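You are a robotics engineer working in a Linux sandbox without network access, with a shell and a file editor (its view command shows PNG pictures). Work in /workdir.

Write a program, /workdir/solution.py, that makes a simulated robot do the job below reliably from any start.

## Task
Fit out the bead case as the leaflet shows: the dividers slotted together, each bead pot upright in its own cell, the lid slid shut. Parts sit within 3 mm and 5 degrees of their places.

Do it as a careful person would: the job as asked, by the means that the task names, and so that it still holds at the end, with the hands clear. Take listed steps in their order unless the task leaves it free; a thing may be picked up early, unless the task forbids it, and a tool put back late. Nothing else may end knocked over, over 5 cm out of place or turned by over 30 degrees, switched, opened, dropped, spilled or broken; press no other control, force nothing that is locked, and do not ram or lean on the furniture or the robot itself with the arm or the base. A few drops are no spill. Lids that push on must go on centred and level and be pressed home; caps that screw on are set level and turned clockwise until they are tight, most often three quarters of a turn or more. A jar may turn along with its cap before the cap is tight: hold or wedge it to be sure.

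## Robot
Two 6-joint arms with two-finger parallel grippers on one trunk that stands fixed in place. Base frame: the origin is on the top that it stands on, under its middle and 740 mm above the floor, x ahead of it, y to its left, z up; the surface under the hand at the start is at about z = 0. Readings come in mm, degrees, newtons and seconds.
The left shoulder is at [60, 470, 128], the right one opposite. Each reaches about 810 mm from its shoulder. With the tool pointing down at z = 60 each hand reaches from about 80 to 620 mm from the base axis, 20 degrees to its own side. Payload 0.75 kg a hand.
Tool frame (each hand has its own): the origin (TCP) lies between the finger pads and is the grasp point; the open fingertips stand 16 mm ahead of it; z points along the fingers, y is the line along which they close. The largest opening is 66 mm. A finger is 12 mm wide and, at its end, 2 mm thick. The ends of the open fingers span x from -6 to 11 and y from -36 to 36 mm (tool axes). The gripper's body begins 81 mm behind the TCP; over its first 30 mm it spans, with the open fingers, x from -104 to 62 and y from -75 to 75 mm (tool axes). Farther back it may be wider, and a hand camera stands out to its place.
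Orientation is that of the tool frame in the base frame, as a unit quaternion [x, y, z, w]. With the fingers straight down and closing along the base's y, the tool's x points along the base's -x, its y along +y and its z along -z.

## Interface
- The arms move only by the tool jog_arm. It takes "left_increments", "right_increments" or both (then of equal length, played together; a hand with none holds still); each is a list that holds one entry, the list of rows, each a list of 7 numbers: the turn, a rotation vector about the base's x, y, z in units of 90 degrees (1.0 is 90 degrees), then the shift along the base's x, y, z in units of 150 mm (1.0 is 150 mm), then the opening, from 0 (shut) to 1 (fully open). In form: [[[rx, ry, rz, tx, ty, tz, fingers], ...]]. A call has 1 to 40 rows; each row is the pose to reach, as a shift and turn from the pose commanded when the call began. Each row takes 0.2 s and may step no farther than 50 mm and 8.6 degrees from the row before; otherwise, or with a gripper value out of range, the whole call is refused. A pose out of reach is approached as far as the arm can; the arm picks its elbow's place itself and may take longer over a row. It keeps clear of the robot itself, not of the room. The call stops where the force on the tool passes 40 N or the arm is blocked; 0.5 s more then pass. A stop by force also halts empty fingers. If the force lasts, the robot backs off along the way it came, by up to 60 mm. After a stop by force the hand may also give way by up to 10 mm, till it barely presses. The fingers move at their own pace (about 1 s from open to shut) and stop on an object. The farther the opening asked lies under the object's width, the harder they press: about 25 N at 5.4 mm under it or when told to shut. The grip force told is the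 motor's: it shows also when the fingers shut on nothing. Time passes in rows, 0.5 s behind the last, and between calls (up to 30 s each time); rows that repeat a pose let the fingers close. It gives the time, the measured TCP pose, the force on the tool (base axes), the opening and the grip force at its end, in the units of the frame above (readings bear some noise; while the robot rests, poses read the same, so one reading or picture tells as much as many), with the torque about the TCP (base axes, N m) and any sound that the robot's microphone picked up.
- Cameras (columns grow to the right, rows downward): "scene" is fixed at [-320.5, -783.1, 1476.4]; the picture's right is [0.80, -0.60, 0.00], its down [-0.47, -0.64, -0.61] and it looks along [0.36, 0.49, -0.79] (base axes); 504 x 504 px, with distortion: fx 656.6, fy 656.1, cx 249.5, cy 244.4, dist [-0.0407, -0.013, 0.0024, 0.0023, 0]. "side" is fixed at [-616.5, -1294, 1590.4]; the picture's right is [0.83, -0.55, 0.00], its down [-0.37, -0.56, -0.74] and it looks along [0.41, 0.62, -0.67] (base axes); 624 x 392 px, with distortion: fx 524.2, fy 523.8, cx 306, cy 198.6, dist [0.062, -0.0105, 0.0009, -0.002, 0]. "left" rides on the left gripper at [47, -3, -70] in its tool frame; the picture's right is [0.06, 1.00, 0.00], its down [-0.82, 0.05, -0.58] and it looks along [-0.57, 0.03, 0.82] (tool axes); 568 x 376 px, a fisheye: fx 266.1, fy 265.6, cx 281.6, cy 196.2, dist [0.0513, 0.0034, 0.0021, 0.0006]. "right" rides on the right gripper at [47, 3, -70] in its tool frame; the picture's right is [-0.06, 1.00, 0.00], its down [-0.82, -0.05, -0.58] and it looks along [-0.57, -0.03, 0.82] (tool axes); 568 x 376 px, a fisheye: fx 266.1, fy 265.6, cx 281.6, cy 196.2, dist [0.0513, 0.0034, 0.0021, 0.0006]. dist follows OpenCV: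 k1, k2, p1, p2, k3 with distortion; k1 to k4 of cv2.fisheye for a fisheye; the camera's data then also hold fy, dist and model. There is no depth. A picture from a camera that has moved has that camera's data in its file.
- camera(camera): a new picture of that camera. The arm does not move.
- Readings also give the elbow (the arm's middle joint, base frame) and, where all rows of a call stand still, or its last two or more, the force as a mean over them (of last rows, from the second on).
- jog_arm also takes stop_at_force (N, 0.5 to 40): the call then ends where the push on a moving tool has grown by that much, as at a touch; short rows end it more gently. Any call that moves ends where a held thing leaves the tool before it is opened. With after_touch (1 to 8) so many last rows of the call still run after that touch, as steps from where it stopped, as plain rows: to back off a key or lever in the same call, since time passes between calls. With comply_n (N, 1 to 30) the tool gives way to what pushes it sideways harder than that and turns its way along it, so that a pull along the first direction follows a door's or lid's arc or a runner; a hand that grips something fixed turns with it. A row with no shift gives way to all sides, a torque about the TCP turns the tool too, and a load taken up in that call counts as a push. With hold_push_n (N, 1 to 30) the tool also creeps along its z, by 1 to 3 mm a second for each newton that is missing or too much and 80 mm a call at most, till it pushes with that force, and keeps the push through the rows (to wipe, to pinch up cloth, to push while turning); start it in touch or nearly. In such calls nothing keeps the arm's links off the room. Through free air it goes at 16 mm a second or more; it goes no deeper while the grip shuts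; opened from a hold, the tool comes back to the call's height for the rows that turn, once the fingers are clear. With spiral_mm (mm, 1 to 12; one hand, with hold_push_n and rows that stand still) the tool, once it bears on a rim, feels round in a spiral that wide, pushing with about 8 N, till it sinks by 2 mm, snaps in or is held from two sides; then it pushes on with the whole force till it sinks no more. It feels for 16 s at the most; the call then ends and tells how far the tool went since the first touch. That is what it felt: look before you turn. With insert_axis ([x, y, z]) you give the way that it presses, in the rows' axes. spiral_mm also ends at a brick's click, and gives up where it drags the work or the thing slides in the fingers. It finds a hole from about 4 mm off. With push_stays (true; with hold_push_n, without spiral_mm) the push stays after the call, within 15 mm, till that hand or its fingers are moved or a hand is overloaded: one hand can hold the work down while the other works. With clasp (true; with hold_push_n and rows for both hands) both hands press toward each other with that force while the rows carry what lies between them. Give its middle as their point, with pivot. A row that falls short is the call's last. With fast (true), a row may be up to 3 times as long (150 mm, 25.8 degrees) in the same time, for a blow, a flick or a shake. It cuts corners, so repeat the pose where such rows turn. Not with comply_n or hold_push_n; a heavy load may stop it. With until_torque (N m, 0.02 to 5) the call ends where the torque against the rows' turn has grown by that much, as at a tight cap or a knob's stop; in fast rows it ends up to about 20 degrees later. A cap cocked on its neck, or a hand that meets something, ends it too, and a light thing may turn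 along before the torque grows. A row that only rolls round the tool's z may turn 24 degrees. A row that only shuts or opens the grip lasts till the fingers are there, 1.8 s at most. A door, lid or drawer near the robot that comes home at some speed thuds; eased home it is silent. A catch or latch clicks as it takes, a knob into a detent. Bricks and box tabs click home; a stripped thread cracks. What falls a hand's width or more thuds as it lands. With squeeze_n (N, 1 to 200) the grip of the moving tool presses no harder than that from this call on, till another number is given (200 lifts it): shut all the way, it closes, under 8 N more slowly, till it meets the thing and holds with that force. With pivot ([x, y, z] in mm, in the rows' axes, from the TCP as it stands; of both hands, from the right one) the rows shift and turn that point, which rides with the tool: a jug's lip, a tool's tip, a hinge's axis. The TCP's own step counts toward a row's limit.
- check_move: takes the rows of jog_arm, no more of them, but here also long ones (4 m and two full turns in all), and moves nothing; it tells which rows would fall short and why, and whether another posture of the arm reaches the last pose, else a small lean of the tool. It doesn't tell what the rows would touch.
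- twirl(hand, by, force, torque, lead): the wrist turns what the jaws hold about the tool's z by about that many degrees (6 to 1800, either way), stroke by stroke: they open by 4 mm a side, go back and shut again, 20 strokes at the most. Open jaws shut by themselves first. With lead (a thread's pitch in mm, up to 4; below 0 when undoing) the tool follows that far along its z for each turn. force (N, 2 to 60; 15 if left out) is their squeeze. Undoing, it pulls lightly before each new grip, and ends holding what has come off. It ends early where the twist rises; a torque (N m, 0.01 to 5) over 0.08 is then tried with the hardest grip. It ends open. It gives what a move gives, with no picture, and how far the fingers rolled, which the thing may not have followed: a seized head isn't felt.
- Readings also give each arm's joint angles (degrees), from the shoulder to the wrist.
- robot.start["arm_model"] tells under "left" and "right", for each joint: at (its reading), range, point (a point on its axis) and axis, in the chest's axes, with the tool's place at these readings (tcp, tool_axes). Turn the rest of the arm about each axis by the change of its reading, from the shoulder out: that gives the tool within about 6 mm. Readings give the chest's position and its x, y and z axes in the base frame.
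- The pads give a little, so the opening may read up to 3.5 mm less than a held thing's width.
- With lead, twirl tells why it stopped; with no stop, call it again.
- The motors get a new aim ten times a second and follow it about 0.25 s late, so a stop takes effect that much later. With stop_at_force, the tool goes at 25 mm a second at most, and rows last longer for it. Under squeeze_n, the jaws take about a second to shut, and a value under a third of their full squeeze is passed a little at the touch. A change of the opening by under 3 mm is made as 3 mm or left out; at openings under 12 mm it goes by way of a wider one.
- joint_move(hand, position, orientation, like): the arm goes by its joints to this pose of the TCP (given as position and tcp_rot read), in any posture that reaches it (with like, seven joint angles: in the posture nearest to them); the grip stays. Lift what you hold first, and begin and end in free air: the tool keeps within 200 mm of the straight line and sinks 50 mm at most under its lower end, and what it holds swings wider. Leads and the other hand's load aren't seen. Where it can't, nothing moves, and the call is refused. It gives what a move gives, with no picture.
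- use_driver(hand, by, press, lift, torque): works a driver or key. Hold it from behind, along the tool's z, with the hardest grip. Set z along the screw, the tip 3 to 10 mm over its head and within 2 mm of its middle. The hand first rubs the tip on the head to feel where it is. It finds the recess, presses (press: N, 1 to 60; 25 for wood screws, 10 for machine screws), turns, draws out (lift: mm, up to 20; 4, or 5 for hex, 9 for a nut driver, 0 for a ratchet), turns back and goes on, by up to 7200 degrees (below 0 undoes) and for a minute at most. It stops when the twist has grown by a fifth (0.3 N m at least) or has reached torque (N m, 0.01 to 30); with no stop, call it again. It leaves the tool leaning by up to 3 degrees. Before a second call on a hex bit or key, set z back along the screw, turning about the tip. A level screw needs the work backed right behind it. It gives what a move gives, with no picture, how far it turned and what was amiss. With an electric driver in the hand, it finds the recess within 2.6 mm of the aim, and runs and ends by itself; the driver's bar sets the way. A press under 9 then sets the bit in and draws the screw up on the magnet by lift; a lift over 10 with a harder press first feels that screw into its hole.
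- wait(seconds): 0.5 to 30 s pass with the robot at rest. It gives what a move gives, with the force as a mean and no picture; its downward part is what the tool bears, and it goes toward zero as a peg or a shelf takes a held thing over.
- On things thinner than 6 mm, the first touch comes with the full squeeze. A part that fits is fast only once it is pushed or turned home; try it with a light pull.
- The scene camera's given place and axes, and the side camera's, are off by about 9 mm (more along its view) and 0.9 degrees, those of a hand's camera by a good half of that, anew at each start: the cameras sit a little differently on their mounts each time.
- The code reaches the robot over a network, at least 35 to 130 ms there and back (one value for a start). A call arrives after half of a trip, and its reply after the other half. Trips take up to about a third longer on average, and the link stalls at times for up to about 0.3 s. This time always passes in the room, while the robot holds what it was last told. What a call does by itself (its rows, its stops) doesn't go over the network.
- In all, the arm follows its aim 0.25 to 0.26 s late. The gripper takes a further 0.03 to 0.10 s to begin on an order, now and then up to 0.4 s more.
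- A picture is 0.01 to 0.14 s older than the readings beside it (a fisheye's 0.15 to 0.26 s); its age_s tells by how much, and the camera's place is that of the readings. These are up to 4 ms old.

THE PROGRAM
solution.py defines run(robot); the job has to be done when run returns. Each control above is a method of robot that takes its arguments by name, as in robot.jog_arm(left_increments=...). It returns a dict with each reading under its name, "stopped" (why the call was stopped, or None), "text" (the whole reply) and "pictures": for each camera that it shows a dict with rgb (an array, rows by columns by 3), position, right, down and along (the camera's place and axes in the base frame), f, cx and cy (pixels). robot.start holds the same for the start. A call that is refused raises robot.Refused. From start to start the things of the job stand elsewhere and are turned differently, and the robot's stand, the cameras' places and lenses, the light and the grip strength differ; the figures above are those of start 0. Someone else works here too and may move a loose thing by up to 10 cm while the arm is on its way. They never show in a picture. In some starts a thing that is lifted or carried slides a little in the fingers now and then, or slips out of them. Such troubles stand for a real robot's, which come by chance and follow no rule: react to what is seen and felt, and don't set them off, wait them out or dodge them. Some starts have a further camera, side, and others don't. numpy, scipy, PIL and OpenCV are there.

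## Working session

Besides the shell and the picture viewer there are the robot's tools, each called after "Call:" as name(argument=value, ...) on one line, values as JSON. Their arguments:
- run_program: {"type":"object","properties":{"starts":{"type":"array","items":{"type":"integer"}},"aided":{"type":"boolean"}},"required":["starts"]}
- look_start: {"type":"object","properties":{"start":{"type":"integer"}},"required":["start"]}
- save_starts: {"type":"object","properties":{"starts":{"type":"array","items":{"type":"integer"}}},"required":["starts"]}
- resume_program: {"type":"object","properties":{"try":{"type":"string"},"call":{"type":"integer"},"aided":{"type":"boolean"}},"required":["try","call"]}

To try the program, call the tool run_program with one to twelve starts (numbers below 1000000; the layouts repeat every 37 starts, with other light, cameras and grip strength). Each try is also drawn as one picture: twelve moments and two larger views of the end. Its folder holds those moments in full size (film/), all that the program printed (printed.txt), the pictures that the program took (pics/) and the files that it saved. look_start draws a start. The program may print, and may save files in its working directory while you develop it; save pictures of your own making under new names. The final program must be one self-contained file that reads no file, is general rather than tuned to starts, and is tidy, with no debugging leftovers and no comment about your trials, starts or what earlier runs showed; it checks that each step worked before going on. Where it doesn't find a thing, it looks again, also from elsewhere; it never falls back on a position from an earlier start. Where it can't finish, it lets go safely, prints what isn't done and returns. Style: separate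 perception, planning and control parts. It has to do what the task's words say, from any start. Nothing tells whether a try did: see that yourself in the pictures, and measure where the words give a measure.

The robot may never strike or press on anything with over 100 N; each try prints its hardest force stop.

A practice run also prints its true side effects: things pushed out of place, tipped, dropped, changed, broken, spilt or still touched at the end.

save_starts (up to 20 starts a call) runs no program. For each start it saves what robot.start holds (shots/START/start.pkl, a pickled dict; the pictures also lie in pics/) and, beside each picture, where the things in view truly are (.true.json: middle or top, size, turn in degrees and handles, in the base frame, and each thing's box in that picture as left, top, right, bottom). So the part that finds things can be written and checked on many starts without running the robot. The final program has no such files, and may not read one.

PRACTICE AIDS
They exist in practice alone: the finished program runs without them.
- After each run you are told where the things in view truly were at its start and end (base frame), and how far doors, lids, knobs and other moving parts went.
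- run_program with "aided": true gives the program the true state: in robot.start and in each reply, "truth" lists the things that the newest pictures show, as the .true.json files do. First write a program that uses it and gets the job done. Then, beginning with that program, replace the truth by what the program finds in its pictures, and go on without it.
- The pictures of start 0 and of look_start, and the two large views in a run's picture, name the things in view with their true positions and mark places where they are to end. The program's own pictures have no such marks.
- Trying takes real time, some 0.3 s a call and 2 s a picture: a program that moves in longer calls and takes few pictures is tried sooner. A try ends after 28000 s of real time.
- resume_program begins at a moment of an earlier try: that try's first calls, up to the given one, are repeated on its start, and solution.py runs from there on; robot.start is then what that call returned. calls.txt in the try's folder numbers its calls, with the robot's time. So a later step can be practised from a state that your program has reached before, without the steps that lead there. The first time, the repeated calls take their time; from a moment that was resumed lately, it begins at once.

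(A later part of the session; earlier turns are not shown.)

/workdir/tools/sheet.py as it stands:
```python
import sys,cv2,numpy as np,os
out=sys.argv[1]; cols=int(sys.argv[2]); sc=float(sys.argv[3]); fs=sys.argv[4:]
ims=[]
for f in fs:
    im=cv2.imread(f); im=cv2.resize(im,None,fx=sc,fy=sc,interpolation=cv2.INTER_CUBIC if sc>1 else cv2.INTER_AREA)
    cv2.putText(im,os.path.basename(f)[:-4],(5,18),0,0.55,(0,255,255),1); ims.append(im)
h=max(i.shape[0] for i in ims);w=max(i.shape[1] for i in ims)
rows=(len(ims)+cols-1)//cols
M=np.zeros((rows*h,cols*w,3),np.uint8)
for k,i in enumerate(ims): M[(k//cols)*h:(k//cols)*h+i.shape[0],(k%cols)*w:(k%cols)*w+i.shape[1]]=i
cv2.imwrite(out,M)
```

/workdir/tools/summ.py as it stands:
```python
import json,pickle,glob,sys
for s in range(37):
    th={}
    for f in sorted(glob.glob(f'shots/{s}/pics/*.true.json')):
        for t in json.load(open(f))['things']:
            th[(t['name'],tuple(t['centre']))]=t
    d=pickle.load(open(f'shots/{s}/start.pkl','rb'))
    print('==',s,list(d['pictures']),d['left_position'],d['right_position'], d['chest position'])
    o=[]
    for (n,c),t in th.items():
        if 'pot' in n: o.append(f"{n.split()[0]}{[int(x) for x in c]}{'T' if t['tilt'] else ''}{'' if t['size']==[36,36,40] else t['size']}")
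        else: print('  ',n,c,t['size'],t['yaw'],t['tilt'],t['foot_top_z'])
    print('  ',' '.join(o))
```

```bash
cd /workdir; python3 tools/summ.py; cat shots/0/pics/000_scene.true.json | head -c 2500
```

```text
== 0 ['scene', 'right', 'left', 'side'] [285.8, 209.8, 304.5] [287.1, -7.5, 236.6] [0.0, -0.1, 128.0]
   long divider (367.0, -155.0, 26.0) [175.0, 4.0, 28.0] -90.0 0 [12.0, 40.0]
   long divider (399.0, -155.0, 26.0) [175.0, 4.0, 28.0] -90.0 0 [12.0, 40.0]
   short divider (431.0, -155.0, 26.0) [151.0, 4.0, 28.0] -90.0 0 [12.0, 40.0]
   short divider (463.0, -155.0, 26.0) [151.0, 4.0, 28.0] -90.0 0 [12.0, 40.0]
   sliding lid (257.0, -155.0, 31.0) [184.0, 159.0, 22.0] -90.0 0 [20.0, 42.0]
   wooden bead case (305.0, 90.0, 41.0) [192.0, 168.0, 58.0] -90.0 0 [12.0, 70.0]
   green project board (325.0, 60.0, 11.0) [800.0, 320.0, 22.0] -90.0 0 [0.0, 22.0]
   red[340, 243, 32] orange[134, 223, 20] yellow[400, 345, 32] green[244, 398, 32] teal[305, 509, 18]T blue[181, 63, 32] purple[443, 88, 32] pink[436, 509, 18]T white[307, 377, 32]
== 1 ['scene', 'right', 'left', 'side'] [298.6, 190.7, 290.9] [339.9, -90.0, 234.4] [-0.1, -0.0, 128.0]
   long divider (367.0, -255.0, 26.0) [175.0, 4.0, 28.0] -90.0 0 [12.0, 40.0]
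   long divider (399.0, -255.0, 26.0) [175.0, 4.0, 28.0] -90.0 0 [12.0, 40.0]
   short divider (431.0, -255.0, 26.0) [151.0, 4.0, 28.0] -90.0 0 [12.0, 40.0]
   short divider (463.0, -255.0, 26.0) [151.0, 4.0, 28.0] -90.0 0 [12.0, 40.0]
   sliding lid (257.0, -255.0, 31.0) [184.0, 159.0, 22.0] -90.0 0 [20.0, 42.0]
   wooden bead case (305.0, -10.0, 41.0) [192.0, 168.0, 58.0] -90.0 0 [12.0, 70.0]
   green project board (325.0, -40.0, 11.0) [800.0, 320.0, 22.0] -90.0 0 [0.0, 22.0]
   red[456, 79, 32] orange[145, 29, 20] yellow[342, 271, 32] green[172, 169, 32] teal[517, 217, 18]T blue[169, 275, 32] purple[451, 147, 32] pink[327, 359, 32] white[406, 325, 32]
== 2 ['scene', 'right', 'left', 'side'] [327.9, 131.8, 234.8] [336.3, -104.8, 261.8] [0.2, -0.1, 128.1]
   long divider (367.0, -255.0, 26.0) [175.0, 4.0, 28.0] -90.0 0 [12.0, 40.0]
   long divider (399.0, -255.0, 26.0) [175.0, 4.0, 28.0] -90.0 0 [12.0, 40.0]
   short divider (431.0, -255.0, 26.0) [151.0, 4.0, 28.0] -90.0 0 [12.0, 40.0]
   short divider (463.0, -255.0, 26.0) [151.0, 4.0, 28.0] -90.0 0 [12.0, 40.0]
   sliding lid (257.0, -255.0, 31.0) [184.0, 159.0, 22.0] -90.0 0 [20.0, 42.0]
   wooden bead case (305.0, -10.0, 41.0) [192.0, 168.0, 58.0] -90.0 0 [12.0, 70.0]
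   green project board (325.0, -40.0, 11.0) [800.0, 320.0, 22.0] -90.0 0 [0.0, 22.0]
   red[327, 177, 32] orange[236, 314, 32] yellow[385, 215, 32] green[118, 313, 18]T teal[467, 401, 18]T blue[250, 192, 32] purple[459, 34, 32] pink[445, 197, 32] white[452, 278, 32]
== 3 ['scene', 'right', 'left', 'side'] [320.3, 268.8, 235.9] [341.6, -81.7, 233.8] [-0.0, 0.1, 127.9]
   long divider (367.0, -255.0, 26.0) [175.0, 4.0, 28.0] -90.0 0 [12.0, 40.0]
   long divider (399.0, -255.0, 26.0) [175.0, 4.0, 28.0] -90.0 0 [12.0, 40.0]
   short divider (431.0, -255.0, 26.0) [151.0, 4.0, 28.0] -90.0 0 [12.0, 40.0]
   short divider (463.0, -255.0, 26.0) [151.0, 4.0, 28.0] -90.0 0 [12.0, 40.0]
   sliding lid (257.0, -255.0, 31.0) [184.0, 159.0, 22.0] -90.0 0 [20.0, 42.0]
   wooden bead case (305.0, -10.0, 41.0) [192.0, 168.0, 58.0] -90.0 0 [12.0, 70.0]
   green project board (325.0, -40.0, 11.0) [800.0, 320.0, 22.0] -90.0 0 [0.0, 22.0]
   red[366, 155, 32] orange[167, 303, 32] yellow[432, 348, 32] green[275, 352, 32] teal[362, 335, 32] blue[205, 401, 18]T purple[449, -43, 32] pink[477, 243, 32] white[281, 249, 32]
== 4 ['scene', 'right', 'left', 'side'] [334.0, 113.2, 234.3] [322.5, -142.5, 264.7] [-0.0, 0.1, 128.1]
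   long divider (367.0, -255.0, 26.0) [175.0, 4.0, 28.0] -90.0 0 [12.0, 40.0]
   long divider (399.0, -255.0, 26.0) [175.0, 4.0, 28.0] -90.0 0 [12.0, 40.0]
   short divider (431.0, -255.0, 26.0) [151.0, 4.0, 28.0] -90.0 0 [12.0, 40.0]
   short divider (463.0, -255.0, 26.0) [151.0, 4.0, 28.0] -90.0 0 [12.0, 40.0]
   sliding lid (257.0, -255.0, 31.0) [184.0, 159.0, 22.0] -90.0 0 [20.0, 42.0]
   wooden bead case (305.0, -10.0, 41.0) [192.0, 168.0, 58.0] -90.0 0 [12.0, 70.0]
   green project board (325.0, -40.0, 11.0) [800.0, 320.0, 22.0] -90.0 0 [0.0, 22.0]
   red[439, -5, 32] orange[138, 199, 20] yellow[530, 210, 18]T green[193, 254, 32] teal[433, 201, 32] blue[121, -17, 18]T purple[372, 132, 32] pink[377, 402, 18]T white[360, 213, 32]
== 5 ['scene', 'right', 'left', 'side'] [313.5, 164.4, 235.0] [334.2, -110.1, 234.5] [0.2, -0.1, 127.9]
   long divider (367.0, -255.0, 26.0) [175.0, 4.0, 28.0] -90.0 0 [12.0, 40.0]
   long divider (399.0, -255.0, 26.0) [175.0, 4.0, 28.0] -90.0 0 [12.0, 40.0]
   short divider (431.0, -255.0, 26.0) [151.0, 4.0, 28.0] -90.0 0 [12.0, 40.0]
   short divider (463.0, -255.0, 26.0) [151.0, 4.0, 28.0] -90.0 0 [12.0, 40.0]
   sliding lid (257.0, -255.0, 31.0) [184.0, 159.0, 22.0] -90.0 0 [20.0, 42.0]
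   wooden bead case (305.0, -10.0, 41.0) [192.0, 168.0, 58.0] -90.0 0 [12.0, 70.0]
   green project board (325.0, -40.0, 11.0) [800.0, 320.0, 22.0] -90.0 0 [0.0, 22.0]
   red[410, 141, 32] orange[119, 282, 18]T yellow[377, 269, 32] green[244, 357, 32] teal[467, 327, 32] blue[118, -39, 18]T purple[448, 4, 32] pink[467, 249, 32] white[400, 333, 32]
== 6 ['scene', 'right', 'left', 'side'] [315.6, 159.5, 288.3] [334.0, -109.3, 234.4] [0.1, 0.2, 128.0]
   long divider (367.0, -255.0, 26.0) [175.0, 4.0, 28.0] -90.0 0 [12.0, 40.0]
   long divider (399.0, -255.0, 26.0) [175.0, 4.0, 28.0] -90.0 0 [12.0, 40.0]
   short divider (431.0, -255.0, 26.0) [151.0, 4.0, 28.0] -90.0 0 [12.0, 40.0]
   short divider (463.0, -255.0, 26.0) [151.0, 4.0, 28.0] -90.0 0 [12.0, 40.0]
   sliding lid (257.0, -255.0, 31.0) [184.0, 159.0, 22.0] -90.0 0 [20.0, 42.0]
   wooden bead case (305.0, -10.0, 41.0) [192.0, 168.0, 58.0] -90.0 0 [12.0, 70.0]
   green project board (325.0, -40.0, 11.0) [800.0, 320.0, 22.0] -90.0 0 [0.0, 22.0]
   red[436, -42, 32] orange[128, 76, 20] yellow[371, 398, 18]T green[117, -1, 18]T teal[468, 229, 32] blue[118, 263, 18]T purple[438, 163, 32] pink[479, 312, 32] white[305, 215, 32]
== 7 ['scene', 'right', 'left', 'side'] [309.7, 170.4, 235.8] [328.0, -129.6, 235.2] [0.0, 0.1, 128.0]
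   long divider (367.0, -255.0, 26.0) [175.0, 4.0, 28.0] -90.0 0 [12.0, 40.0]
   long divider (399.0, -255.0, 26.0) [175.0, 4.0, 28.0] -90.0 0 [12.0, 40.0]
   short divider (431.0, -255.0, 26.0) [151.0, 4.0, 28.0] -90.0 0 [12.0, 40.0]
   short divider (463.0, -255.0, 26.0) [151.0, 4.0, 28.0] -90.0 0 [12.0, 40.0]
   sliding lid (257.0, -255.0, 31.0) [184.0, 159.0, 22.0] -90.0 0 [20.0, 42.0]
   wooden bead case (305.0, -10.0, 41.0) [192.0, 168.0, 58.0] -90.0 0 [12.0, 70.0]
   green project board (325.0, -40.0, 11.0) [800.0, 320.0, 22.0] -90.0 0 [0.0, 22.0]
   red[317, 159, 32] orange[140, 325, 20] yellow[366, 228, 32] green[246, 189, 32] teal[341, 351, 32] blue[143, 246, 20] purple[430, 131, 32] pink[480, 270, 32] white[404, 304, 32]
== 8 ['scene', 'right', 'left', 'side'] [353.8, 222.0, 235.3] [278.2, -75.9, 260.4] [-0.1, 0.1, 127.9]
   long divider (367.0, -255.0, 26.0) [175.0, 4.0, 28.0] -90.0 0 [12.0, 40.0]
   long divider (399.0, -255.0, 26.0) [175.0, 4.0, 28.0] -90.0 0 [12.0, 40.0]
   short divider (431.0, -255.0, 26.0) [151.0, 4.0, 28.0] -90.0 0 [12.0, 40.0]
   short divider (463.0, -255.0, 26.0) [151.0, 4.0, 28.0] -90.0 0 [12.0, 40.0]
   sliding lid (257.0, -255.0, 31.0) [184.0, 159.0, 22.0] -90.0 0 [20.0, 42.0]
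   wooden bead case (305.0, -10.0, 41.0) [192.0, 168.0, 58.0] -90.0 0 [12.0, 70.0]
   green project board (325.0, -40.0, 11.0) [800.0, 320.0, 22.0] -90.0 0 [0.0, 22.0]
   red[331, 161, 32] orange[122, 207, 18]T yellow[458, 261, 32] green[179, 389, 18]T teal[313, 280, 32] blue[205, 134, 32] purple[466, 17, 32] pink[358, 341, 32] white[461, 350, 32]
== 9 ['scene', 'right', 'left', 'side'] [304.0, 180.8, 274.0] [396.2, -468.6, 266.9] [0.1, 0.0, 128.1]
   long divider (367.0, -255.0, 26.0) [175.0, 4.0, 28.0] -90.0 0 [12.0, 40.0]
   long divider (399.0, -255.0, 26.0) [175.0, 4.0, 28.0] -90.0 0 [12.0, 40.0]
   short divider (431.0, -255.0, 26.0) [151.0, 4.0, 28.0] -90.0 0 [12.0, 40.0]
   short divider (463.0, -255.0, 26.0) [151.0, 4.0, 28.0] -90.0 0 [12.0, 40.0]
   sliding lid (257.0, -255.0, 31.0) [184.0, 159.0, 22.0] -90.0 0 [20.0, 42.0]
   wooden bead case (305.0, -10.0, 41.0) [192.0, 168.0, 58.0] -90.0 0 [12.0, 70.0]
   green project board (325.0, -40.0, 11.0) [800.0, 320.0, 22.0] -90.0 0 [0.0, 22.0]
   red[432, -90, 32] orange[177, 400, 18]T yellow[332, 340, 32] green[118, -123, 18]T teal[334, 231, 32] blue[240, 294, 32] purple[428, 72, 32] pink[443, 251, 32] white[452, 342, 32]
== 10 ['scene', 'right', 'left', 'side'] [306.8, 285.5, 309.0] [285.6, -30.8, 257.6] [-0.1, -0.1, 128.1]
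   long divider (367.0, -155.0, 26.0) [175.0, 4.0, 28.0] -90.0 0 [12.0, 40.0]
   long divider (399.0, -155.0, 26.0) [175.0, 4.0, 28.0] -90.0 0 [12.0, 40.0]
   short divider (431.0, -155.0, 26.0) [151.0, 4.0, 28.0] -90.0 0 [12.0, 40.0]
   short divider (463.0, -155.0, 26.0) [151.0, 4.0, 28.0] -90.0 0 [12.0, 40.0]
   sliding lid (257.0, -155.0, 31.0) [184.0, 159.0, 22.0] -90.0 0 [20.0, 42.0]
   wooden bead case (305.0, 90.0, 41.0) [192.0, 168.0, 58.0] -90.0 0 [12.0, 70.0]
   green project board (325.0, 60.0, 11.0) [800.0, 320.0, 22.0] -90.0 0 [0.0, 22.0]
   red[429, 139, 32] orange[180, 163, 32] yellow[389, 286, 32] green[127, 252, 20] teal[440, 407, 32] blue[217, 267, 32] purple[403, 225, 32] pink[325, 506, 18]T white[305, 357, 32]
== 11 ['scene', 'right', 'left', 'side'] [336.8, 248.1, 236.2] [331.5, -117.7, 234.7] [0.0, 0.0, 128.1]
   long divider (367.0, -255.0, 26.0) [175.0, 4.0, 28.0] -90.0 0 [12.0, 40.0]
   long divider (399.0, -255.0, 26.0) [175.0, 4.0, 28.0] -90.0 0 [12.0, 40.0]
   short divider (431.0, -255.0, 26.0) [151.0, 4.0, 28.0] -90.0 0 [12.0, 40.0]
   short divider (463.0, -255.0, 26.0) [151.0, 4.0, 28.0] -90.0 0 [12.0, 40.0]
   sliding lid (257.0, -255.0, 31.0) [184.0, 159.0, 22.0] -90.0 0 [20.0, 42.0]
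   wooden bead case (305.0, -10.0, 41.0) [192.0, 168.0, 58.0] -90.0 0 [12.0, 70.0]
   green project board (325.0, -40.0, 11.0) [800.0, 320.0, 22.0] -90.0 0 [0.0, 22.0]
   red[431, 101, 32] orange[179, -43, 32] yellow[408, 317, 32] green[226, 326, 32] teal[458, 194, 32] blue[277, 240, 32] purple[386, 164, 32] pink[344, 297, 32] white[412, 252, 32]
== 12 ['scene', 'right', 'left', 'side'] [303.8, 288.4, 265.4] [286.5, -21.1, 258.4] [-0.1, -0.0, 128.0]
   long divider (367.0, -155.0, 26.0) [175.0, 4.0, 28.0] -90.0 0 [12.0, 40.0]
   long divider (399.0, -155.0, 26.0) [175.0, 4.0, 28.0] -90.0 0 [12.0, 40.0]
   short divider (431.0, -155.0, 26.0) [151.0, 4.0, 28.0] -90.0 0 [12.0, 40.0]
   short divider (463.0, -155.0, 26.0) [151.0, 4.0, 28.0] -90.0 0 [12.0, 40.0]
   sliding lid (257.0, -155.0, 31.0) [184.0, 159.0, 22.0] -90.0 0 [20.0, 42.0]
   wooden bead case (305.0, 90.0, 41.0) [192.0, 168.0, 58.0] -90.0 0 [12.0, 70.0]
   green project board (325.0, 60.0, 11.0) [800.0, 320.0, 22.0] -90.0 0 [0.0, 22.0]
   red[426, 36, 32] orange[214, 270, 32] yellow[477, 370, 32] green[133, 275, 20] teal[366, 395, 32] blue[230, 443, 32] purple[413, 272, 32] pink[375, 500, 18]T white[457, 427, 32]
== 13 ['scene', 'right', 'left', 'side'] [321.4, 147.0, 235.4] [336.6, -101.5, 234.2] [-0.0, 0.0, 128.0]
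   long divider (367.0, -255.0, 26.0) [175.0, 4.0, 28.0] -90.0 0 [12.0, 40.0]
   long divider (399.0, -255.0, 26.0) [175.0, 4.0, 28.0] -90.0 0 [12.0, 40.0]
   short divider (431.0, -255.0, 26.0) [151.0, 4.0, 28.0] -90.0 0 [12.0, 40.0]
   short divider (463.0, -255.0, 26.0) [151.0, 4.0, 28.0] -90.0 0 [12.0, 40.0]
   sliding lid (257.0, -255.0, 31.0) [184.0, 159.0, 22.0] -90.0 0 [20.0, 42.0]
   wooden bead case (305.0, -10.0, 41.0) [192.0, 168.0, 58.0] -90.0 0 [12.0, 70.0]
   green project board (325.0, -40.0, 11.0) [800.0, 320.0, 22.0] -90.0 0 [0.0, 22.0]
   red[446, -53, 32] orange[136, 186, 20] yellow[303, 211, 32] green[124, -96, 18]T teal[376, 352, 32] blue[117, 123, 18]T purple[456, -117, 32] pink[389, 288, 32] white[469, 249, 32]
== 14 ['scene', 'right', 'left', 'side'] [321.5, 267.9, 257.9] [277.5, -73.8, 266.4] [0.1, -0.2, 128.0]
   long divider (367.0, -205.0, 26.0) [175.0, 4.0, 28.0] -90.0 0 [12.0, 40.0]
   long divider (399.0, -205.0, 26.0) [175.0, 4.0, 28.0] -90.0 0 [12.0, 40.0]
   short divider (431.0, -205.0, 26.0) [151.0, 4.0, 28.0] -90.0 0 [12.0, 40.0]
   short divider (463.0, -205.0, 26.0) [151.0, 4.0, 28.0] -90.0 0 [12.0, 40.0]
   sliding lid (257.0, -205.0, 31.0) [184.0, 159.0, 22.0] -90.0 0 [20.0, 42.0]
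   wooden bead case (305.0, 40.0, 41.0) [192.0, 168.0, 58.0] -90.0 0 [12.0, 70.0]
   green project board (325.0, 10.0, 11.0) [800.0, 320.0, 22.0] -90.0 0 [0.0, 22.0]
   red[280, 199, 32] orange[217, 389, 32] yellow[442, 250, 32] green[141, 234, 20] teal[326, 291, 32] blue[264, 326, 32] purple[376, 231, 32] pink[320, 444, 18]T white[445, 342, 32]
== 15 ['scene', 'right', 'left', 'side'] [303.5, 181.8, 235.9] [273.0, -92.1, 284.1] [0.2, 0.0, 128.2]
   long divider (367.0, -255.0, 26.0) [175.0, 4.0, 28.0] -90.0 0 [12.0, 40.0]
   long divider (399.0, -255.0, 26.0) [175.0, 4.0, 28.0] -90.0 0 [12.0, 40.0]
   short divider (431.0, -255.0, 26.0) [151.0, 4.0, 28.0] -90.0 0 [12.0, 40.0]
   short divider (463.0, -255.0, 26.0) [151.0, 4.0, 28.0] -90.0 0 [12.0, 40.0]
   sliding lid (257.0, -255.0, 31.0) [184.0, 159.0, 22.0] -90.0 0 [20.0, 42.0]
   wooden bead case (305.0, -10.0, 41.0) [192.0, 168.0, 58.0] -90.0 0 [12.0, 70.0]
   green project board (325.0, -40.0, 11.0) [800.0, 320.0, 22.0] -90.0 0 [0.0, 22.0]
   red[439, 92, 32] orange[118, 154, 18]T yellow[407, 346, 32] green[129, -73, 18]T teal[410, 258, 32] blue[175, 247, 32] purple[462, -36, 32] pink[466, 327, 32] white[345, 196, 32]
== 16 ['scene', 'right', 'left', 'side'] [328.2, 353.5, 236.8] [286.9, -14.4, 233.7] [-0.1, 0.1, 128.1]
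   long divider (367.0, -155.0, 26.0) [175.0, 4.0, 28.0] -90.0 0 [12.0, 40.0]
   long divider (399.0, -155.0, 26.0) [175.0, 4.0, 28.0] -90.0 0 [12.0, 40.0]
   short divider (431.0, -155.0, 26.0) [151.0, 4.0, 28.0] -90.0 0 [12.0, 40.0]
   short divider (463.0, -155.0, 26.0) [151.0, 4.0, 28.0] -90.0 0 [12.0, 40.0]
   sliding lid (257.0, -155.0, 31.0) [184.0, 159.0, 22.0] -90.0 0 [20.0, 42.0]
   wooden bead case (305.0, 90.0, 41.0) [192.0, 168.0, 58.0] -90.0 0 [12.0, 70.0]
   green project board (325.0, 60.0, 11.0) [800.0, 320.0, 22.0] -90.0 0 [0.0, 22.0]
   red[464, 104, 32] orange[130, 164, 18]T yellow[312, 400, 32] green[236, 383, 32] teal[291, 502, 18]T blue[142, 231, 20] purple[455, 224, 32] pink[528, 356, 18]T white[413, 422, 32]
== 17 ['scene', 'right', 'left', 'side'] [383.5, 298.1, 235.8] [394.9, -469.1, 202.5] [-0.1, 0.0, 128.1]
   long divider (367.0, -155.0, 26.0) [175.0, 4.0, 28.0] -90.0 0 [12.0, 40.0]
   long divider (399.0, -155.0, 26.0) [175.0, 4.0, 28.0] -90.0 0 [12.0, 40.0]
   short divider (431.0, -155.0, 26.0) [151.0, 4.0, 28.0] -90.0 0 [12.0, 40.0]
   short divider (463.0, -155.0, 26.0) [151.0, 4.0, 28.0] -90.0 0 [12.0, 40.0]
   sliding lid (257.0, -155.0, 31.0) [184.0, 159.0, 22.0] -90.0 0 [20.0, 42.0]
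   wooden bead case (305.0, 90.0, 41.0) [192.0, 168.0, 58.0] -90.0 0 [12.0, 70.0]
   green project board (325.0, 60.0, 11.0) [800.0, 320.0, 22.0] -90.0 0 [0.0, 22.0]
< truncated lines 162-200 >
....0] -90.0 0 [12.0, 40.0]
   short divider (431.0, -255.0, 26.0) [151.0, 4.0, 28.0] -90.0 0 [12.0, 40.0]
   short divider (463.0, -255.0, 26.0) [151.0, 4.0, 28.0] -90.0 0 [12.0, 40.0]
   sliding lid (257.0, -255.0, 31.0) [184.0, 159.0, 22.0] -90.0 0 [20.0, 42.0]
   wooden bead case (305.0, -10.0, 41.0) [192.0, 168.0, 58.0] -90.0 0 [12.0, 70.0]
   green project board (325.0, -40.0, 11.0) [800.0, 320.0, 22.0] -90.0 0 [0.0, 22.0]
   red[421, -6, 32] orange[147, 174, 20] yellow[479, 302, 32] green[244, 299, 32] teal[381, 327, 32] blue[140, -81, 20] purple[443, 132, 32] pink[307, 215, 32] white[312, 398, 18]T
== 23 ['scene', 'right', 'left', 'side'] [327.2, 308.8, 236.3] [286.1, -22.6, 233.2] [0.0, 0.0, 128.0]
   long divider (367.0, -205.0, 26.0) [175.0, 4.0, 28.0] -90.0 0 [12.0, 40.0]
   long divider (399.0, -205.0, 26.0) [175.0, 4.0, 28.0] -90.0 0 [12.0, 40.0]
   short divider (431.0, -205.0, 26.0) [151.0, 4.0, 28.0] -90.0 0 [12.0, 40.0]
   short divider (463.0, -205.0, 26.0) [151.0, 4.0, 28.0] -90.0 0 [12.0, 40.0]
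   sliding lid (257.0, -205.0, 31.0) [184.0, 159.0, 22.0] -90.0 0 [20.0, 42.0]
   wooden bead case (305.0, 40.0, 41.0) [192.0, 168.0, 58.0] -90.0 0 [12.0, 70.0]
   green project board (325.0, 10.0, 11.0) [800.0, 320.0, 22.0] -90.0 0 [0.0, 22.0]
   red[305, 195, 32] orange[190, 313, 32] yellow[442, 405, 32] green[201, 227, 32] teal[464, 256, 32] blue[195, 457, 18]T purple[456, -35, 32] pink[479, 324, 32] white[347, 403, 32]
== 24 ['scene', 'right', 'left', 'side'] [295.7, 194.9, 267.8] [325.4, -135.1, 235.0] [0.1, 0.0, 128.2]
   long divider (367.0, -255.0, 26.0) [175.0, 4.0, 28.0] -90.0 0 [12.0, 40.0]
   long divider (399.0, -255.0, 26.0) [175.0, 4.0, 28.0] -90.0 0 [12.0, 40.0]
   short divider (431.0, -255.0, 26.0) [151.0, 4.0, 28.0] -90.0 0 [12.0, 40.0]
   short divider (463.0, -255.0, 26.0) [151.0, 4.0, 28.0] -90.0 0 [12.0, 40.0]
   sliding lid (257.0, -255.0, 31.0) [184.0, 159.0, 22.0] -90.0 0 [20.0, 42.0]
   wooden bead case (305.0, -10.0, 41.0) [192.0, 168.0, 58.0] -90.0 0 [12.0, 70.0]
   green project board (325.0, -40.0, 11.0) [800.0, 320.0, 22.0] -90.0 0 [0.0, 22.0]
   red[424, 69, 32] orange[123, 159, 18]T yellow[424, 189, 32] green[252, 223, 32] teal[410, 308, 32] blue[169, 316, 32] purple[427, 128, 32] pink[301, 333, 32] white[338, 204, 32]
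== 25 ['scene', 'right', 'left', 'side'] [303.2, 181.7, 236.2] [281.3, -66.7, 280.6] [0.1, -0.1, 127.8]
   long divider (367.0, -255.0, 26.0) [175.0, 4.0, 28.0] -90.0 0 [12.0, 40.0]
   long divider (399.0, -255.0, 26.0) [175.0, 4.0, 28.0] -90.0 0 [12.0, 40.0]
   short divider (431.0, -255.0, 26.0) [151.0, 4.0, 28.0] -90.0 0 [12.0, 40.0]
   short divider (463.0, -255.0, 26.0) [151.0, 4.0, 28.0] -90.0 0 [12.0, 40.0]
   sliding lid (257.0, -255.0, 31.0) [184.0, 159.0, 22.0] -90.0 0 [20.0, 42.0]
   wooden bead case (305.0, -10.0, 41.0) [192.0, 168.0, 58.0] -90.0 0 [12.0, 70.0]
   green project board (325.0, -40.0, 11.0) [800.0, 320.0, 22.0] -90.0 0 [0.0, 22.0]
   red[274, 132, 32] orange[184, 280, 32] yellow[295, 335, 32] green[182, 106, 32] teal[372, 327, 32] blue[185, 408, 18]T purple[438, 28, 32] pink[477, 298, 32] white[389, 205, 32]
== 26 ['scene', 'right', 'left', 'side'] [307.8, 174.3, 235.3] [332.8, -114.6, 234.4] [0.0, -0.1, 128.0]
   long divider (367.0, -255.0, 26.0) [175.0, 4.0, 28.0] -90.0 0 [12.0, 40.0]
   long divider (399.0, -255.0, 26.0) [175.0, 4.0, 28.0] -90.0 0 [12.0, 40.0]
   short divider (431.0, -255.0, 26.0) [151.0, 4.0, 28.0] -90.0 0 [12.0, 40.0]
   short divider (463.0, -255.0, 26.0) [151.0, 4.0, 28.0] -90.0 0 [12.0, 40.0]
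   sliding lid (257.0, -255.0, 31.0) [184.0, 159.0, 22.0] -90.0 0 [20.0, 42.0]
   wooden bead case (305.0, -10.0, 41.0) [192.0, 168.0, 58.0] -90.0 0 [12.0, 70.0]
   green project board (325.0, -40.0, 11.0) [800.0, 320.0, 22.0] -90.0 0 [0.0, 22.0]
   red[455, 8, 32] orange[247, 158, 32] yellow[314, 192, 32] green[145, 288, 20] teal[285, 273, 32] blue[145, 121, 20] purple[421, 114, 32] pink[302, 405, 18]T white[460, 294, 32]
== 27 ['scene', 'right', 'left', 'side'] [423.2, 390.9, 235.3] [286.7, -25.1, 233.2] [0.1, -0.1, 128.1]
   long divider (367.0, -155.0, 26.0) [175.0, 4.0, 28.0] -90.0 0 [12.0, 40.0]
   long divider (399.0, -155.0, 26.0) [175.0, 4.0, 28.0] -90.0 0 [12.0, 40.0]
   short divider (431.0, -155.0, 26.0) [151.0, 4.0, 28.0] -90.0 0 [12.0, 40.0]
   short divider (463.0, -155.0, 26.0) [151.0, 4.0, 28.0] -90.0 0 [12.0, 40.0]
   sliding lid (257.0, -155.0, 31.0) [184.0, 159.0, 22.0] -90.0 0 [20.0, 42.0]
   wooden bead case (305.0, 90.0, 41.0) [192.0, 168.0, 58.0] -90.0 0 [12.0, 70.0]
   green project board (325.0, 60.0, 11.0) [800.0, 320.0, 22.0] -90.0 0 [0.0, 22.0]
   red[467, 164, 32] orange[188, 409, 32] yellow[460, 370, 32] green[244, 226, 32] teal[373, 500, 18]T blue[130, 51, 18]T purple[462, 32, 32] pink[296, 443, 32] white[280, 293, 32]
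== 28 ['scene', 'right', 'left', 'side'] [291.2, 201.5, 282.3] [339.9, -90.1, 234.4] [-0.0, -0.0, 127.9]
   long divider (367.0, -205.0, 26.0) [175.0, 4.0, 28.0] -90.0 0 [12.0, 40.0]
   long divider (399.0, -205.0, 26.0) [175.0, 4.0, 28.0] -90.0 0 [12.0, 40.0]
   short divider (431.0, -205.0, 26.0) [151.0, 4.0, 28.0] -90.0 0 [12.0, 40.0]
   short divider (463.0, -205.0, 26.0) [151.0, 4.0, 28.0] -90.0 0 [12.0, 40.0]
   sliding lid (257.0, -205.0, 31.0) [184.0, 159.0, 22.0] -90.0 0 [20.0, 42.0]
   wooden bead case (305.0, 40.0, 41.0) [192.0, 168.0, 58.0] -90.0 0 [12.0, 70.0]
   green project board (325.0, 10.0, 11.0) [800.0, 320.0, 22.0] -90.0 0 [0.0, 22.0]
   red[430, 8, 32] orange[200, 267, 32] yellow[461, 355, 32] green[135, 314, 20] teal[371, 382, 32] blue[143, 169, 20] purple[332, 204, 32] pink[289, 381, 32] white[305, 265, 32]
== 29 ['scene', 'right', 'left', 'side'] [341.4, 240.4, 235.6] [345.6, -65.7, 233.7] [-0.1, -0.1, 128.2]
   long divider (367.0, -255.0, 26.0) [175.0, 4.0, 28.0] -90.0 0 [12.0, 40.0]
   long divider (399.0, -255.0, 26.0) [175.0, 4.0, 28.0] -90.0 0 [12.0, 40.0]
   short divider (431.0, -255.0, 26.0) [151.0, 4.0, 28.0] -90.0 0 [12.0, 40.0]
   short divider (463.0, -255.0, 26.0) [151.0, 4.0, 28.0] -90.0 0 [12.0, 40.0]
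   sliding lid (257.0, -255.0, 31.0) [184.0, 159.0, 22.0] -90.0 0 [20.0, 42.0]
   wooden bead case (305.0, -10.0, 41.0) [192.0, 168.0, 58.0] -90.0 0 [12.0, 70.0]
   green project board (325.0, -40.0, 11.0) [800.0, 320.0, 22.0] -90.0 0 [0.0, 22.0]
   red[433, -111, 32] orange[147, 311, 20] yellow[421, 196, 32] green[265, 229, 32] teal[374, 271, 32] blue[171, 241, 32] purple[438, 11, 32] pink[301, 342, 32] white[399, 356, 32]
== 30 ['scene', 'right', 'left', 'side'] [321.3, 147.0, 234.7] [324.2, -137.9, 234.9] [0.0, 0.0, 128.0]
   long divider (367.0, -255.0, 26.0) [175.0, 4.0, 28.0] -90.0 0 [12.0, 40.0]
   long divider (399.0, -255.0, 26.0) [175.0, 4.0, 28.0] -90.0 0 [12.0, 40.0]
   short divider (431.0, -255.0, 26.0) [151.0, 4.0, 28.0] -90.0 0 [12.0, 40.0]
   short divider (463.0, -255.0, 26.0) [151.0, 4.0, 28.0] -90.0 0 [12.0, 40.0]
   sliding lid (257.0, -255.0, 31.0) [184.0, 159.0, 22.0] -90.0 0 [20.0, 42.0]
   wooden bead case (305.0, -10.0, 41.0) [192.0, 168.0, 58.0] -90.0 0 [12.0, 70.0]
   green project board (325.0, -40.0, 11.0) [800.0, 320.0, 22.0] -90.0 0 [0.0, 22.0]
   red[447, -84, 32] orange[224, 342, 32] yellow[341, 186, 32] green[254, 173, 32] teal[449, 296, 32] blue[117, 50, 18]T purple[423, 153, 32] pink[322, 250, 32] white[475, 239, 32]
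== 31 ['scene', 'right', 'left', 'side'] [304.9, 179.4, 236.1] [342.9, -78.6, 234.1] [-0.1, 0.1, 128.0]
   long divider (367.0, -255.0, 26.0) [175.0, 4.0, 28.0] -90.0 0 [12.0, 40.0]
   long divider (399.0, -255.0, 26.0) [175.0, 4.0, 28.0] -90.0 0 [12.0, 40.0]
   short divider (431.0, -255.0, 26.0) [151.0, 4.0, 28.0] -90.0 0 [12.0, 40.0]
   short divider (463.0, -255.0, 26.0) [151.0, 4.0, 28.0] -90.0 0 [12.0, 40.0]
   sliding lid (257.0, -255.0, 31.0) [184.0, 159.0, 22.0] -90.0 0 [20.0, 42.0]
   wooden bead case (305.0, -10.0, 41.0) [192.0, 168.0, 58.0] -90.0 0 [12.0, 70.0]
   green project board (325.0, -40.0, 11.0) [800.0, 320.0, 22.0] -90.0 0 [0.0, 22.0]
   red[426, -102, 32] orange[175, 277, 32] yellow[387, 278, 32] green[116, 141, 18]T teal[477, 254, 32] blue[204, 359, 32] purple[388, 178, 32] pink[329, 318, 32] white[309, 258, 32]
== 32 ['scene', 'right', 'left', 'side'] [344.5, 236.8, 235.8] [286.6, -23.2, 233.7] [-0.0, 0.0, 127.9]
   long divider (367.0, -205.0, 26.0) [175.0, 4.0, 28.0] -90.0 0 [12.0, 40.0]
   long divider (399.0, -205.0, 26.0) [175.0, 4.0, 28.0] -90.0 0 [12.0, 40.0]
   short divider (431.0, -205.0, 26.0) [151.0, 4.0, 28.0] -90.0 0 [12.0, 40.0]
   short divider (463.0, -205.0, 26.0) [151.0, 4.0, 28.0] -90.0 0 [12.0, 40.0]
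   sliding lid (257.0, -205.0, 31.0) [184.0, 159.0, 22.0] -90.0 0 [20.0, 42.0]
   wooden bead case (305.0, 40.0, 41.0) [192.0, 168.0, 58.0] -90.0 0 [12.0, 70.0]
   green project board (325.0, 10.0, 11.0) [800.0, 320.0, 22.0] -90.0 0 [0.0, 22.0]
   red[316, 205, 32] orange[222, 365, 32] yellow[474, 277, 32] green[114, 248, 18]T teal[367, 369, 32] blue[174, 162, 32] purple[420, 199, 32] pink[425, 360, 32] white[293, 460, 18]T
== 33 ['scene', 'right', 'left', 'side'] [309.8, 171.3, 277.9] [276.9, -80.3, 266.2] [0.2, -0.1, 128.0]
   long divider (367.0, -255.0, 26.0) [175.0, 4.0, 28.0] -90.0 0 [12.0, 40.0]
   long divider (399.0, -255.0, 26.0) [175.0, 4.0, 28.0] -90.0 0 [12.0, 40.0]
   short divider (431.0, -255.0, 26.0) [151.0, 4.0, 28.0] -90.0 0 [12.0, 40.0]
   short divider (463.0, -255.0, 26.0) [151.0, 4.0, 28.0] -90.0 0 [12.0, 40.0]
   sliding lid (257.0, -255.0, 31.0) [184.0, 159.0, 22.0] -90.0 0 [20.0, 42.0]
   wooden bead case (305.0, -10.0, 41.0) [192.0, 168.0, 58.0] -90.0 0 [12.0, 70.0]
   green project board (325.0, -40.0, 11.0) [800.0, 320.0, 22.0] -90.0 0 [0.0, 22.0]
   red[390, 136, 32] orange[191, 317, 32] yellow[411, 272, 32] green[145, 89, 20] teal[517, 289, 18]T blue[188, 218, 32] purple[463, 14, 32] pink[363, 408, 18]T white[349, 293, 32]
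== 34 ['scene', 'right', 'left', 'side'] [311.2, 280.1, 313.3] [346.9, -56.3, 233.5] [0.0, 0.1, 127.9]
   long divider (367.0, -205.0, 26.0) [175.0, 4.0, 28.0] -90.0 0 [12.0, 40.0]
   long divider (399.0, -205.0, 26.0) [175.0, 4.0, 28.0] -90.0 0 [12.0, 40.0]
   short divider (431.0, -205.0, 26.0) [151.0, 4.0, 28.0] -90.0 0 [12.0, 40.0]
   short divider (463.0, -205.0, 26.0) [151.0, 4.0, 28.0] -90.0 0 [12.0, 40.0]
   sliding lid (257.0, -205.0, 31.0) [184.0, 159.0, 22.0] -90.0 0 [20.0, 42.0]
   wooden bead case (305.0, 40.0, 41.0) [192.0, 168.0, 58.0] -90.0 0 [12.0, 70.0]
   green project board (325.0, 10.0, 11.0) [800.0, 320.0, 22.0] -90.0 0 [0.0, 22.0]
   red[437, 164, 32] orange[214, 452, 18]T yellow[295, 264, 32] green[177, 73, 32] teal[313, 450, 18]T blue[215, 340, 32] purple[433, -53, 32] pink[442, 366, 32] white[529, 300, 18]T
== 35 ['scene', 'right', 'left', 'side'] [343.7, 238.2, 236.0] [338.2, -95.4, 234.3] [-0.3, -0.1, 128.2]
   long divider (367.0, -255.0, 26.0) [175.0, 4.0, 28.0] -90.0 0 [12.0, 40.0]
   long divider (399.0, -255.0, 26.0) [175.0, 4.0, 28.0] -90.0 0 [12.0, 40.0]
   short divider (431.0, -255.0, 26.0) [151.0, 4.0, 28.0] -90.0 0 [12.0, 40.0]
   short divider (463.0, -255.0, 26.0) [151.0, 4.0, 28.0] -90.0 0 [12.0, 40.0]
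   sliding lid (257.0, -255.0, 31.0) [184.0, 159.0, 22.0] -90.0 0 [20.0, 42.0]
   wooden bead case (305.0, -10.0, 41.0) [192.0, 168.0, 58.0] -90.0 0 [12.0, 70.0]
   green project board (325.0, -40.0, 11.0) [800.0, 320.0, 22.0] -90.0 0 [0.0, 22.0]
   red[448, 12, 32] orange[177, -31, 32] yellow[282, 258, 32] green[198, 184, 32] teal[526, 224, 18]T blue[132, 273, 20] purple[448, 124, 32] pink[296, 405, 18]T white[374, 300, 32]
== 36 ['scene', 'right', 'left', 'side'] [314.8, 160.4, 235.6] [342.8, -80.2, 233.9] [0.0, 0.1, 128.1]
   long divider (367.0, -255.0, 26.0) [175.0, 4.0, 28.0] -90.0 0 [12.0, 40.0]
   long divider (399.0, -255.0, 26.0) [175.0, 4.0, 28.0] -90.0 0 [12.0, 40.0]
   short divider (431.0, -255.0, 26.0) [151.0, 4.0, 28.0] -90.0 0 [12.0, 40.0]
   short divider (463.0, -255.0, 26.0) [151.0, 4.0, 28.0] -90.0 0 [12.0, 40.0]
   sliding lid (257.0, -255.0, 31.0) [184.0, 159.0, 22.0] -90.0 0 [20.0, 42.0]
   wooden bead case (305.0, -10.0, 41.0) [192.0, 168.0, 58.0] -90.0 0 [12.0, 70.0]
   green project board (325.0, -40.0, 11.0) [800.0, 320.0, 22.0] -90.0 0 [0.0, 22.0]
   red[348, 170, 32] orange[248, 408, 18]T yellow[484, 282, 32] green[170, 217, 32] teal[388, 305, 32] blue[118, 343, 18]T purple[413, 123, 32] pink[309, 255, 32] white[483, 219, 32]
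{"time_s": 0.0, "things": [{"name": "long divider", "centre": [367.0, -155.0, 26.0], "size": [175.0, 4.0, 28.0], "yaw": -90.0, "tilt": 0, "foot_top_z": [12.0, 40.0], "box": [307, 276, 350, 328]}, {"name": "long divider", "centre": [399.0, -155.0, 26.0], "size": [175.0, 4.0, 28.0], "yaw": -90.0, "tilt": 0, "foot_top_z": [12.0, 40.0], "box": [314, 270, 360, 322]}, {"name": "short divider", "centre": [431.0, -155.0, 26.0], "size": [151.0, 4.0, 28.0], "yaw": -90.0, "tilt": 0, "foot_top_z": [12.0, 40.0], "box": [327, 268, 366, 312]}, {"name": "short divider", "centre": [463.0, -155.0, 26.0], "size": [151.0, 4.0, 28.0], "yaw": -90.0, "tilt": 0, "foot_top_z": [12.0, 40.0], "box": [336, 262, 375, 306]}, {"name": "red bead pot", "centre": [340.0, 243.0, 32.0], "size": [36.0, 36.0, 40.0], "yaw": 46.0, "tilt": 0, "foot_top_z": [12.0, 52.0], "box": [224, 202, 237, 220]}, {"name": "orange bead pot", "centre": [134.0, 223.0, 20.0], "size": [36.0, 36.0, 40.0], "yaw": 119.0, "tilt": 0, "foot_top_z": [0.0, 40.0], "box": [167, 243, 181, 260]}, {"name": "yellow bead pot", "centre": [400.0, 345.0, 32.0], "size": [36.0, 36.0, 40.0], "yaw": -151.0, "tilt": 0, "foot_top_z": [12.0, 52.0], "box": [221, 172, 234, 189]}, {"name": "green bead pot", "centre": [244.0, 398.0, 32.0], "size": [36.0, 36.0, 40.0], "yaw": 39.0, "tilt": 0, "foot_top_z": [12.0, 52.0], "box": [167, 185, 180, 203]}, {"name": "teal bead pot", "centre": [305.0, 509.0, 18.0], "size": [36.0, 36.0, 40.0], "yaw": -174.0, "tilt": 90, "foot_top_z": [-3.0, 39.0], "box": [163, 158, 180, 174]}, {"name": "blue bead pot", "centre": [181.0, 63.0, 32.0], "size": [36.0, 36.0, 40.0], "yaw": -137.0, "tilt": 0, "foot_top_z": [12.0, 52.0], "box": [213, 270, 228, 289]}, {"name": "purple bead pot", "centre": [443.0, 88.0, 32.0], "size": [36.0, 36.0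, 40.0], "yaw": 161.0, "tilt": 0, "foot_top_z": [12.0, 52.0]}, {"name": "pink bead pot", "centre": [436.0, 509.0, 18.0], "size": [36.0, 36.0, 40.0], "yaw": -6.0, "tilt": 90, "foot_top_z": [-3.0, 39.0], "box": [199, 141, 215, 156]}, {"name": "white bead pot", "centre": [307.0, 377.0, 32.0], "size": [36.0, 36.0, 40.0], "yaw": 73.0, "tilt": 0, "foot_top_z": [12.0, 52.0], "box": [189, 180, 202, 197]}, {"name": "sliding lid", "centre": [257.0, -155.0, 31.0], "size": [184.0, 159.0, 22.0], "yaw": -90.0, "tilt": 0, "foot_top_z": [20.0, 42.0], "box": [249, 297, 341, 367]}, {"name": "wooden bead case", "centre": [305.0, 90.0, 41.0], "size": [192.0, 168.0, 58.0], "yaw": -90.0, "tilt": 0, "foot_top_z":
```

```bash
cd /workdir; python3 tools/sheet.py view/a.png 3 1 runs/005_start8/pics/{018,022,029,034,044,053,063,072,086}_right.png; python3 tools/sheet.py view/b.png 3 1 runs/004_start8/pics/{003,008,013,019,024,030}_right.png
```

```text
(no output)
```

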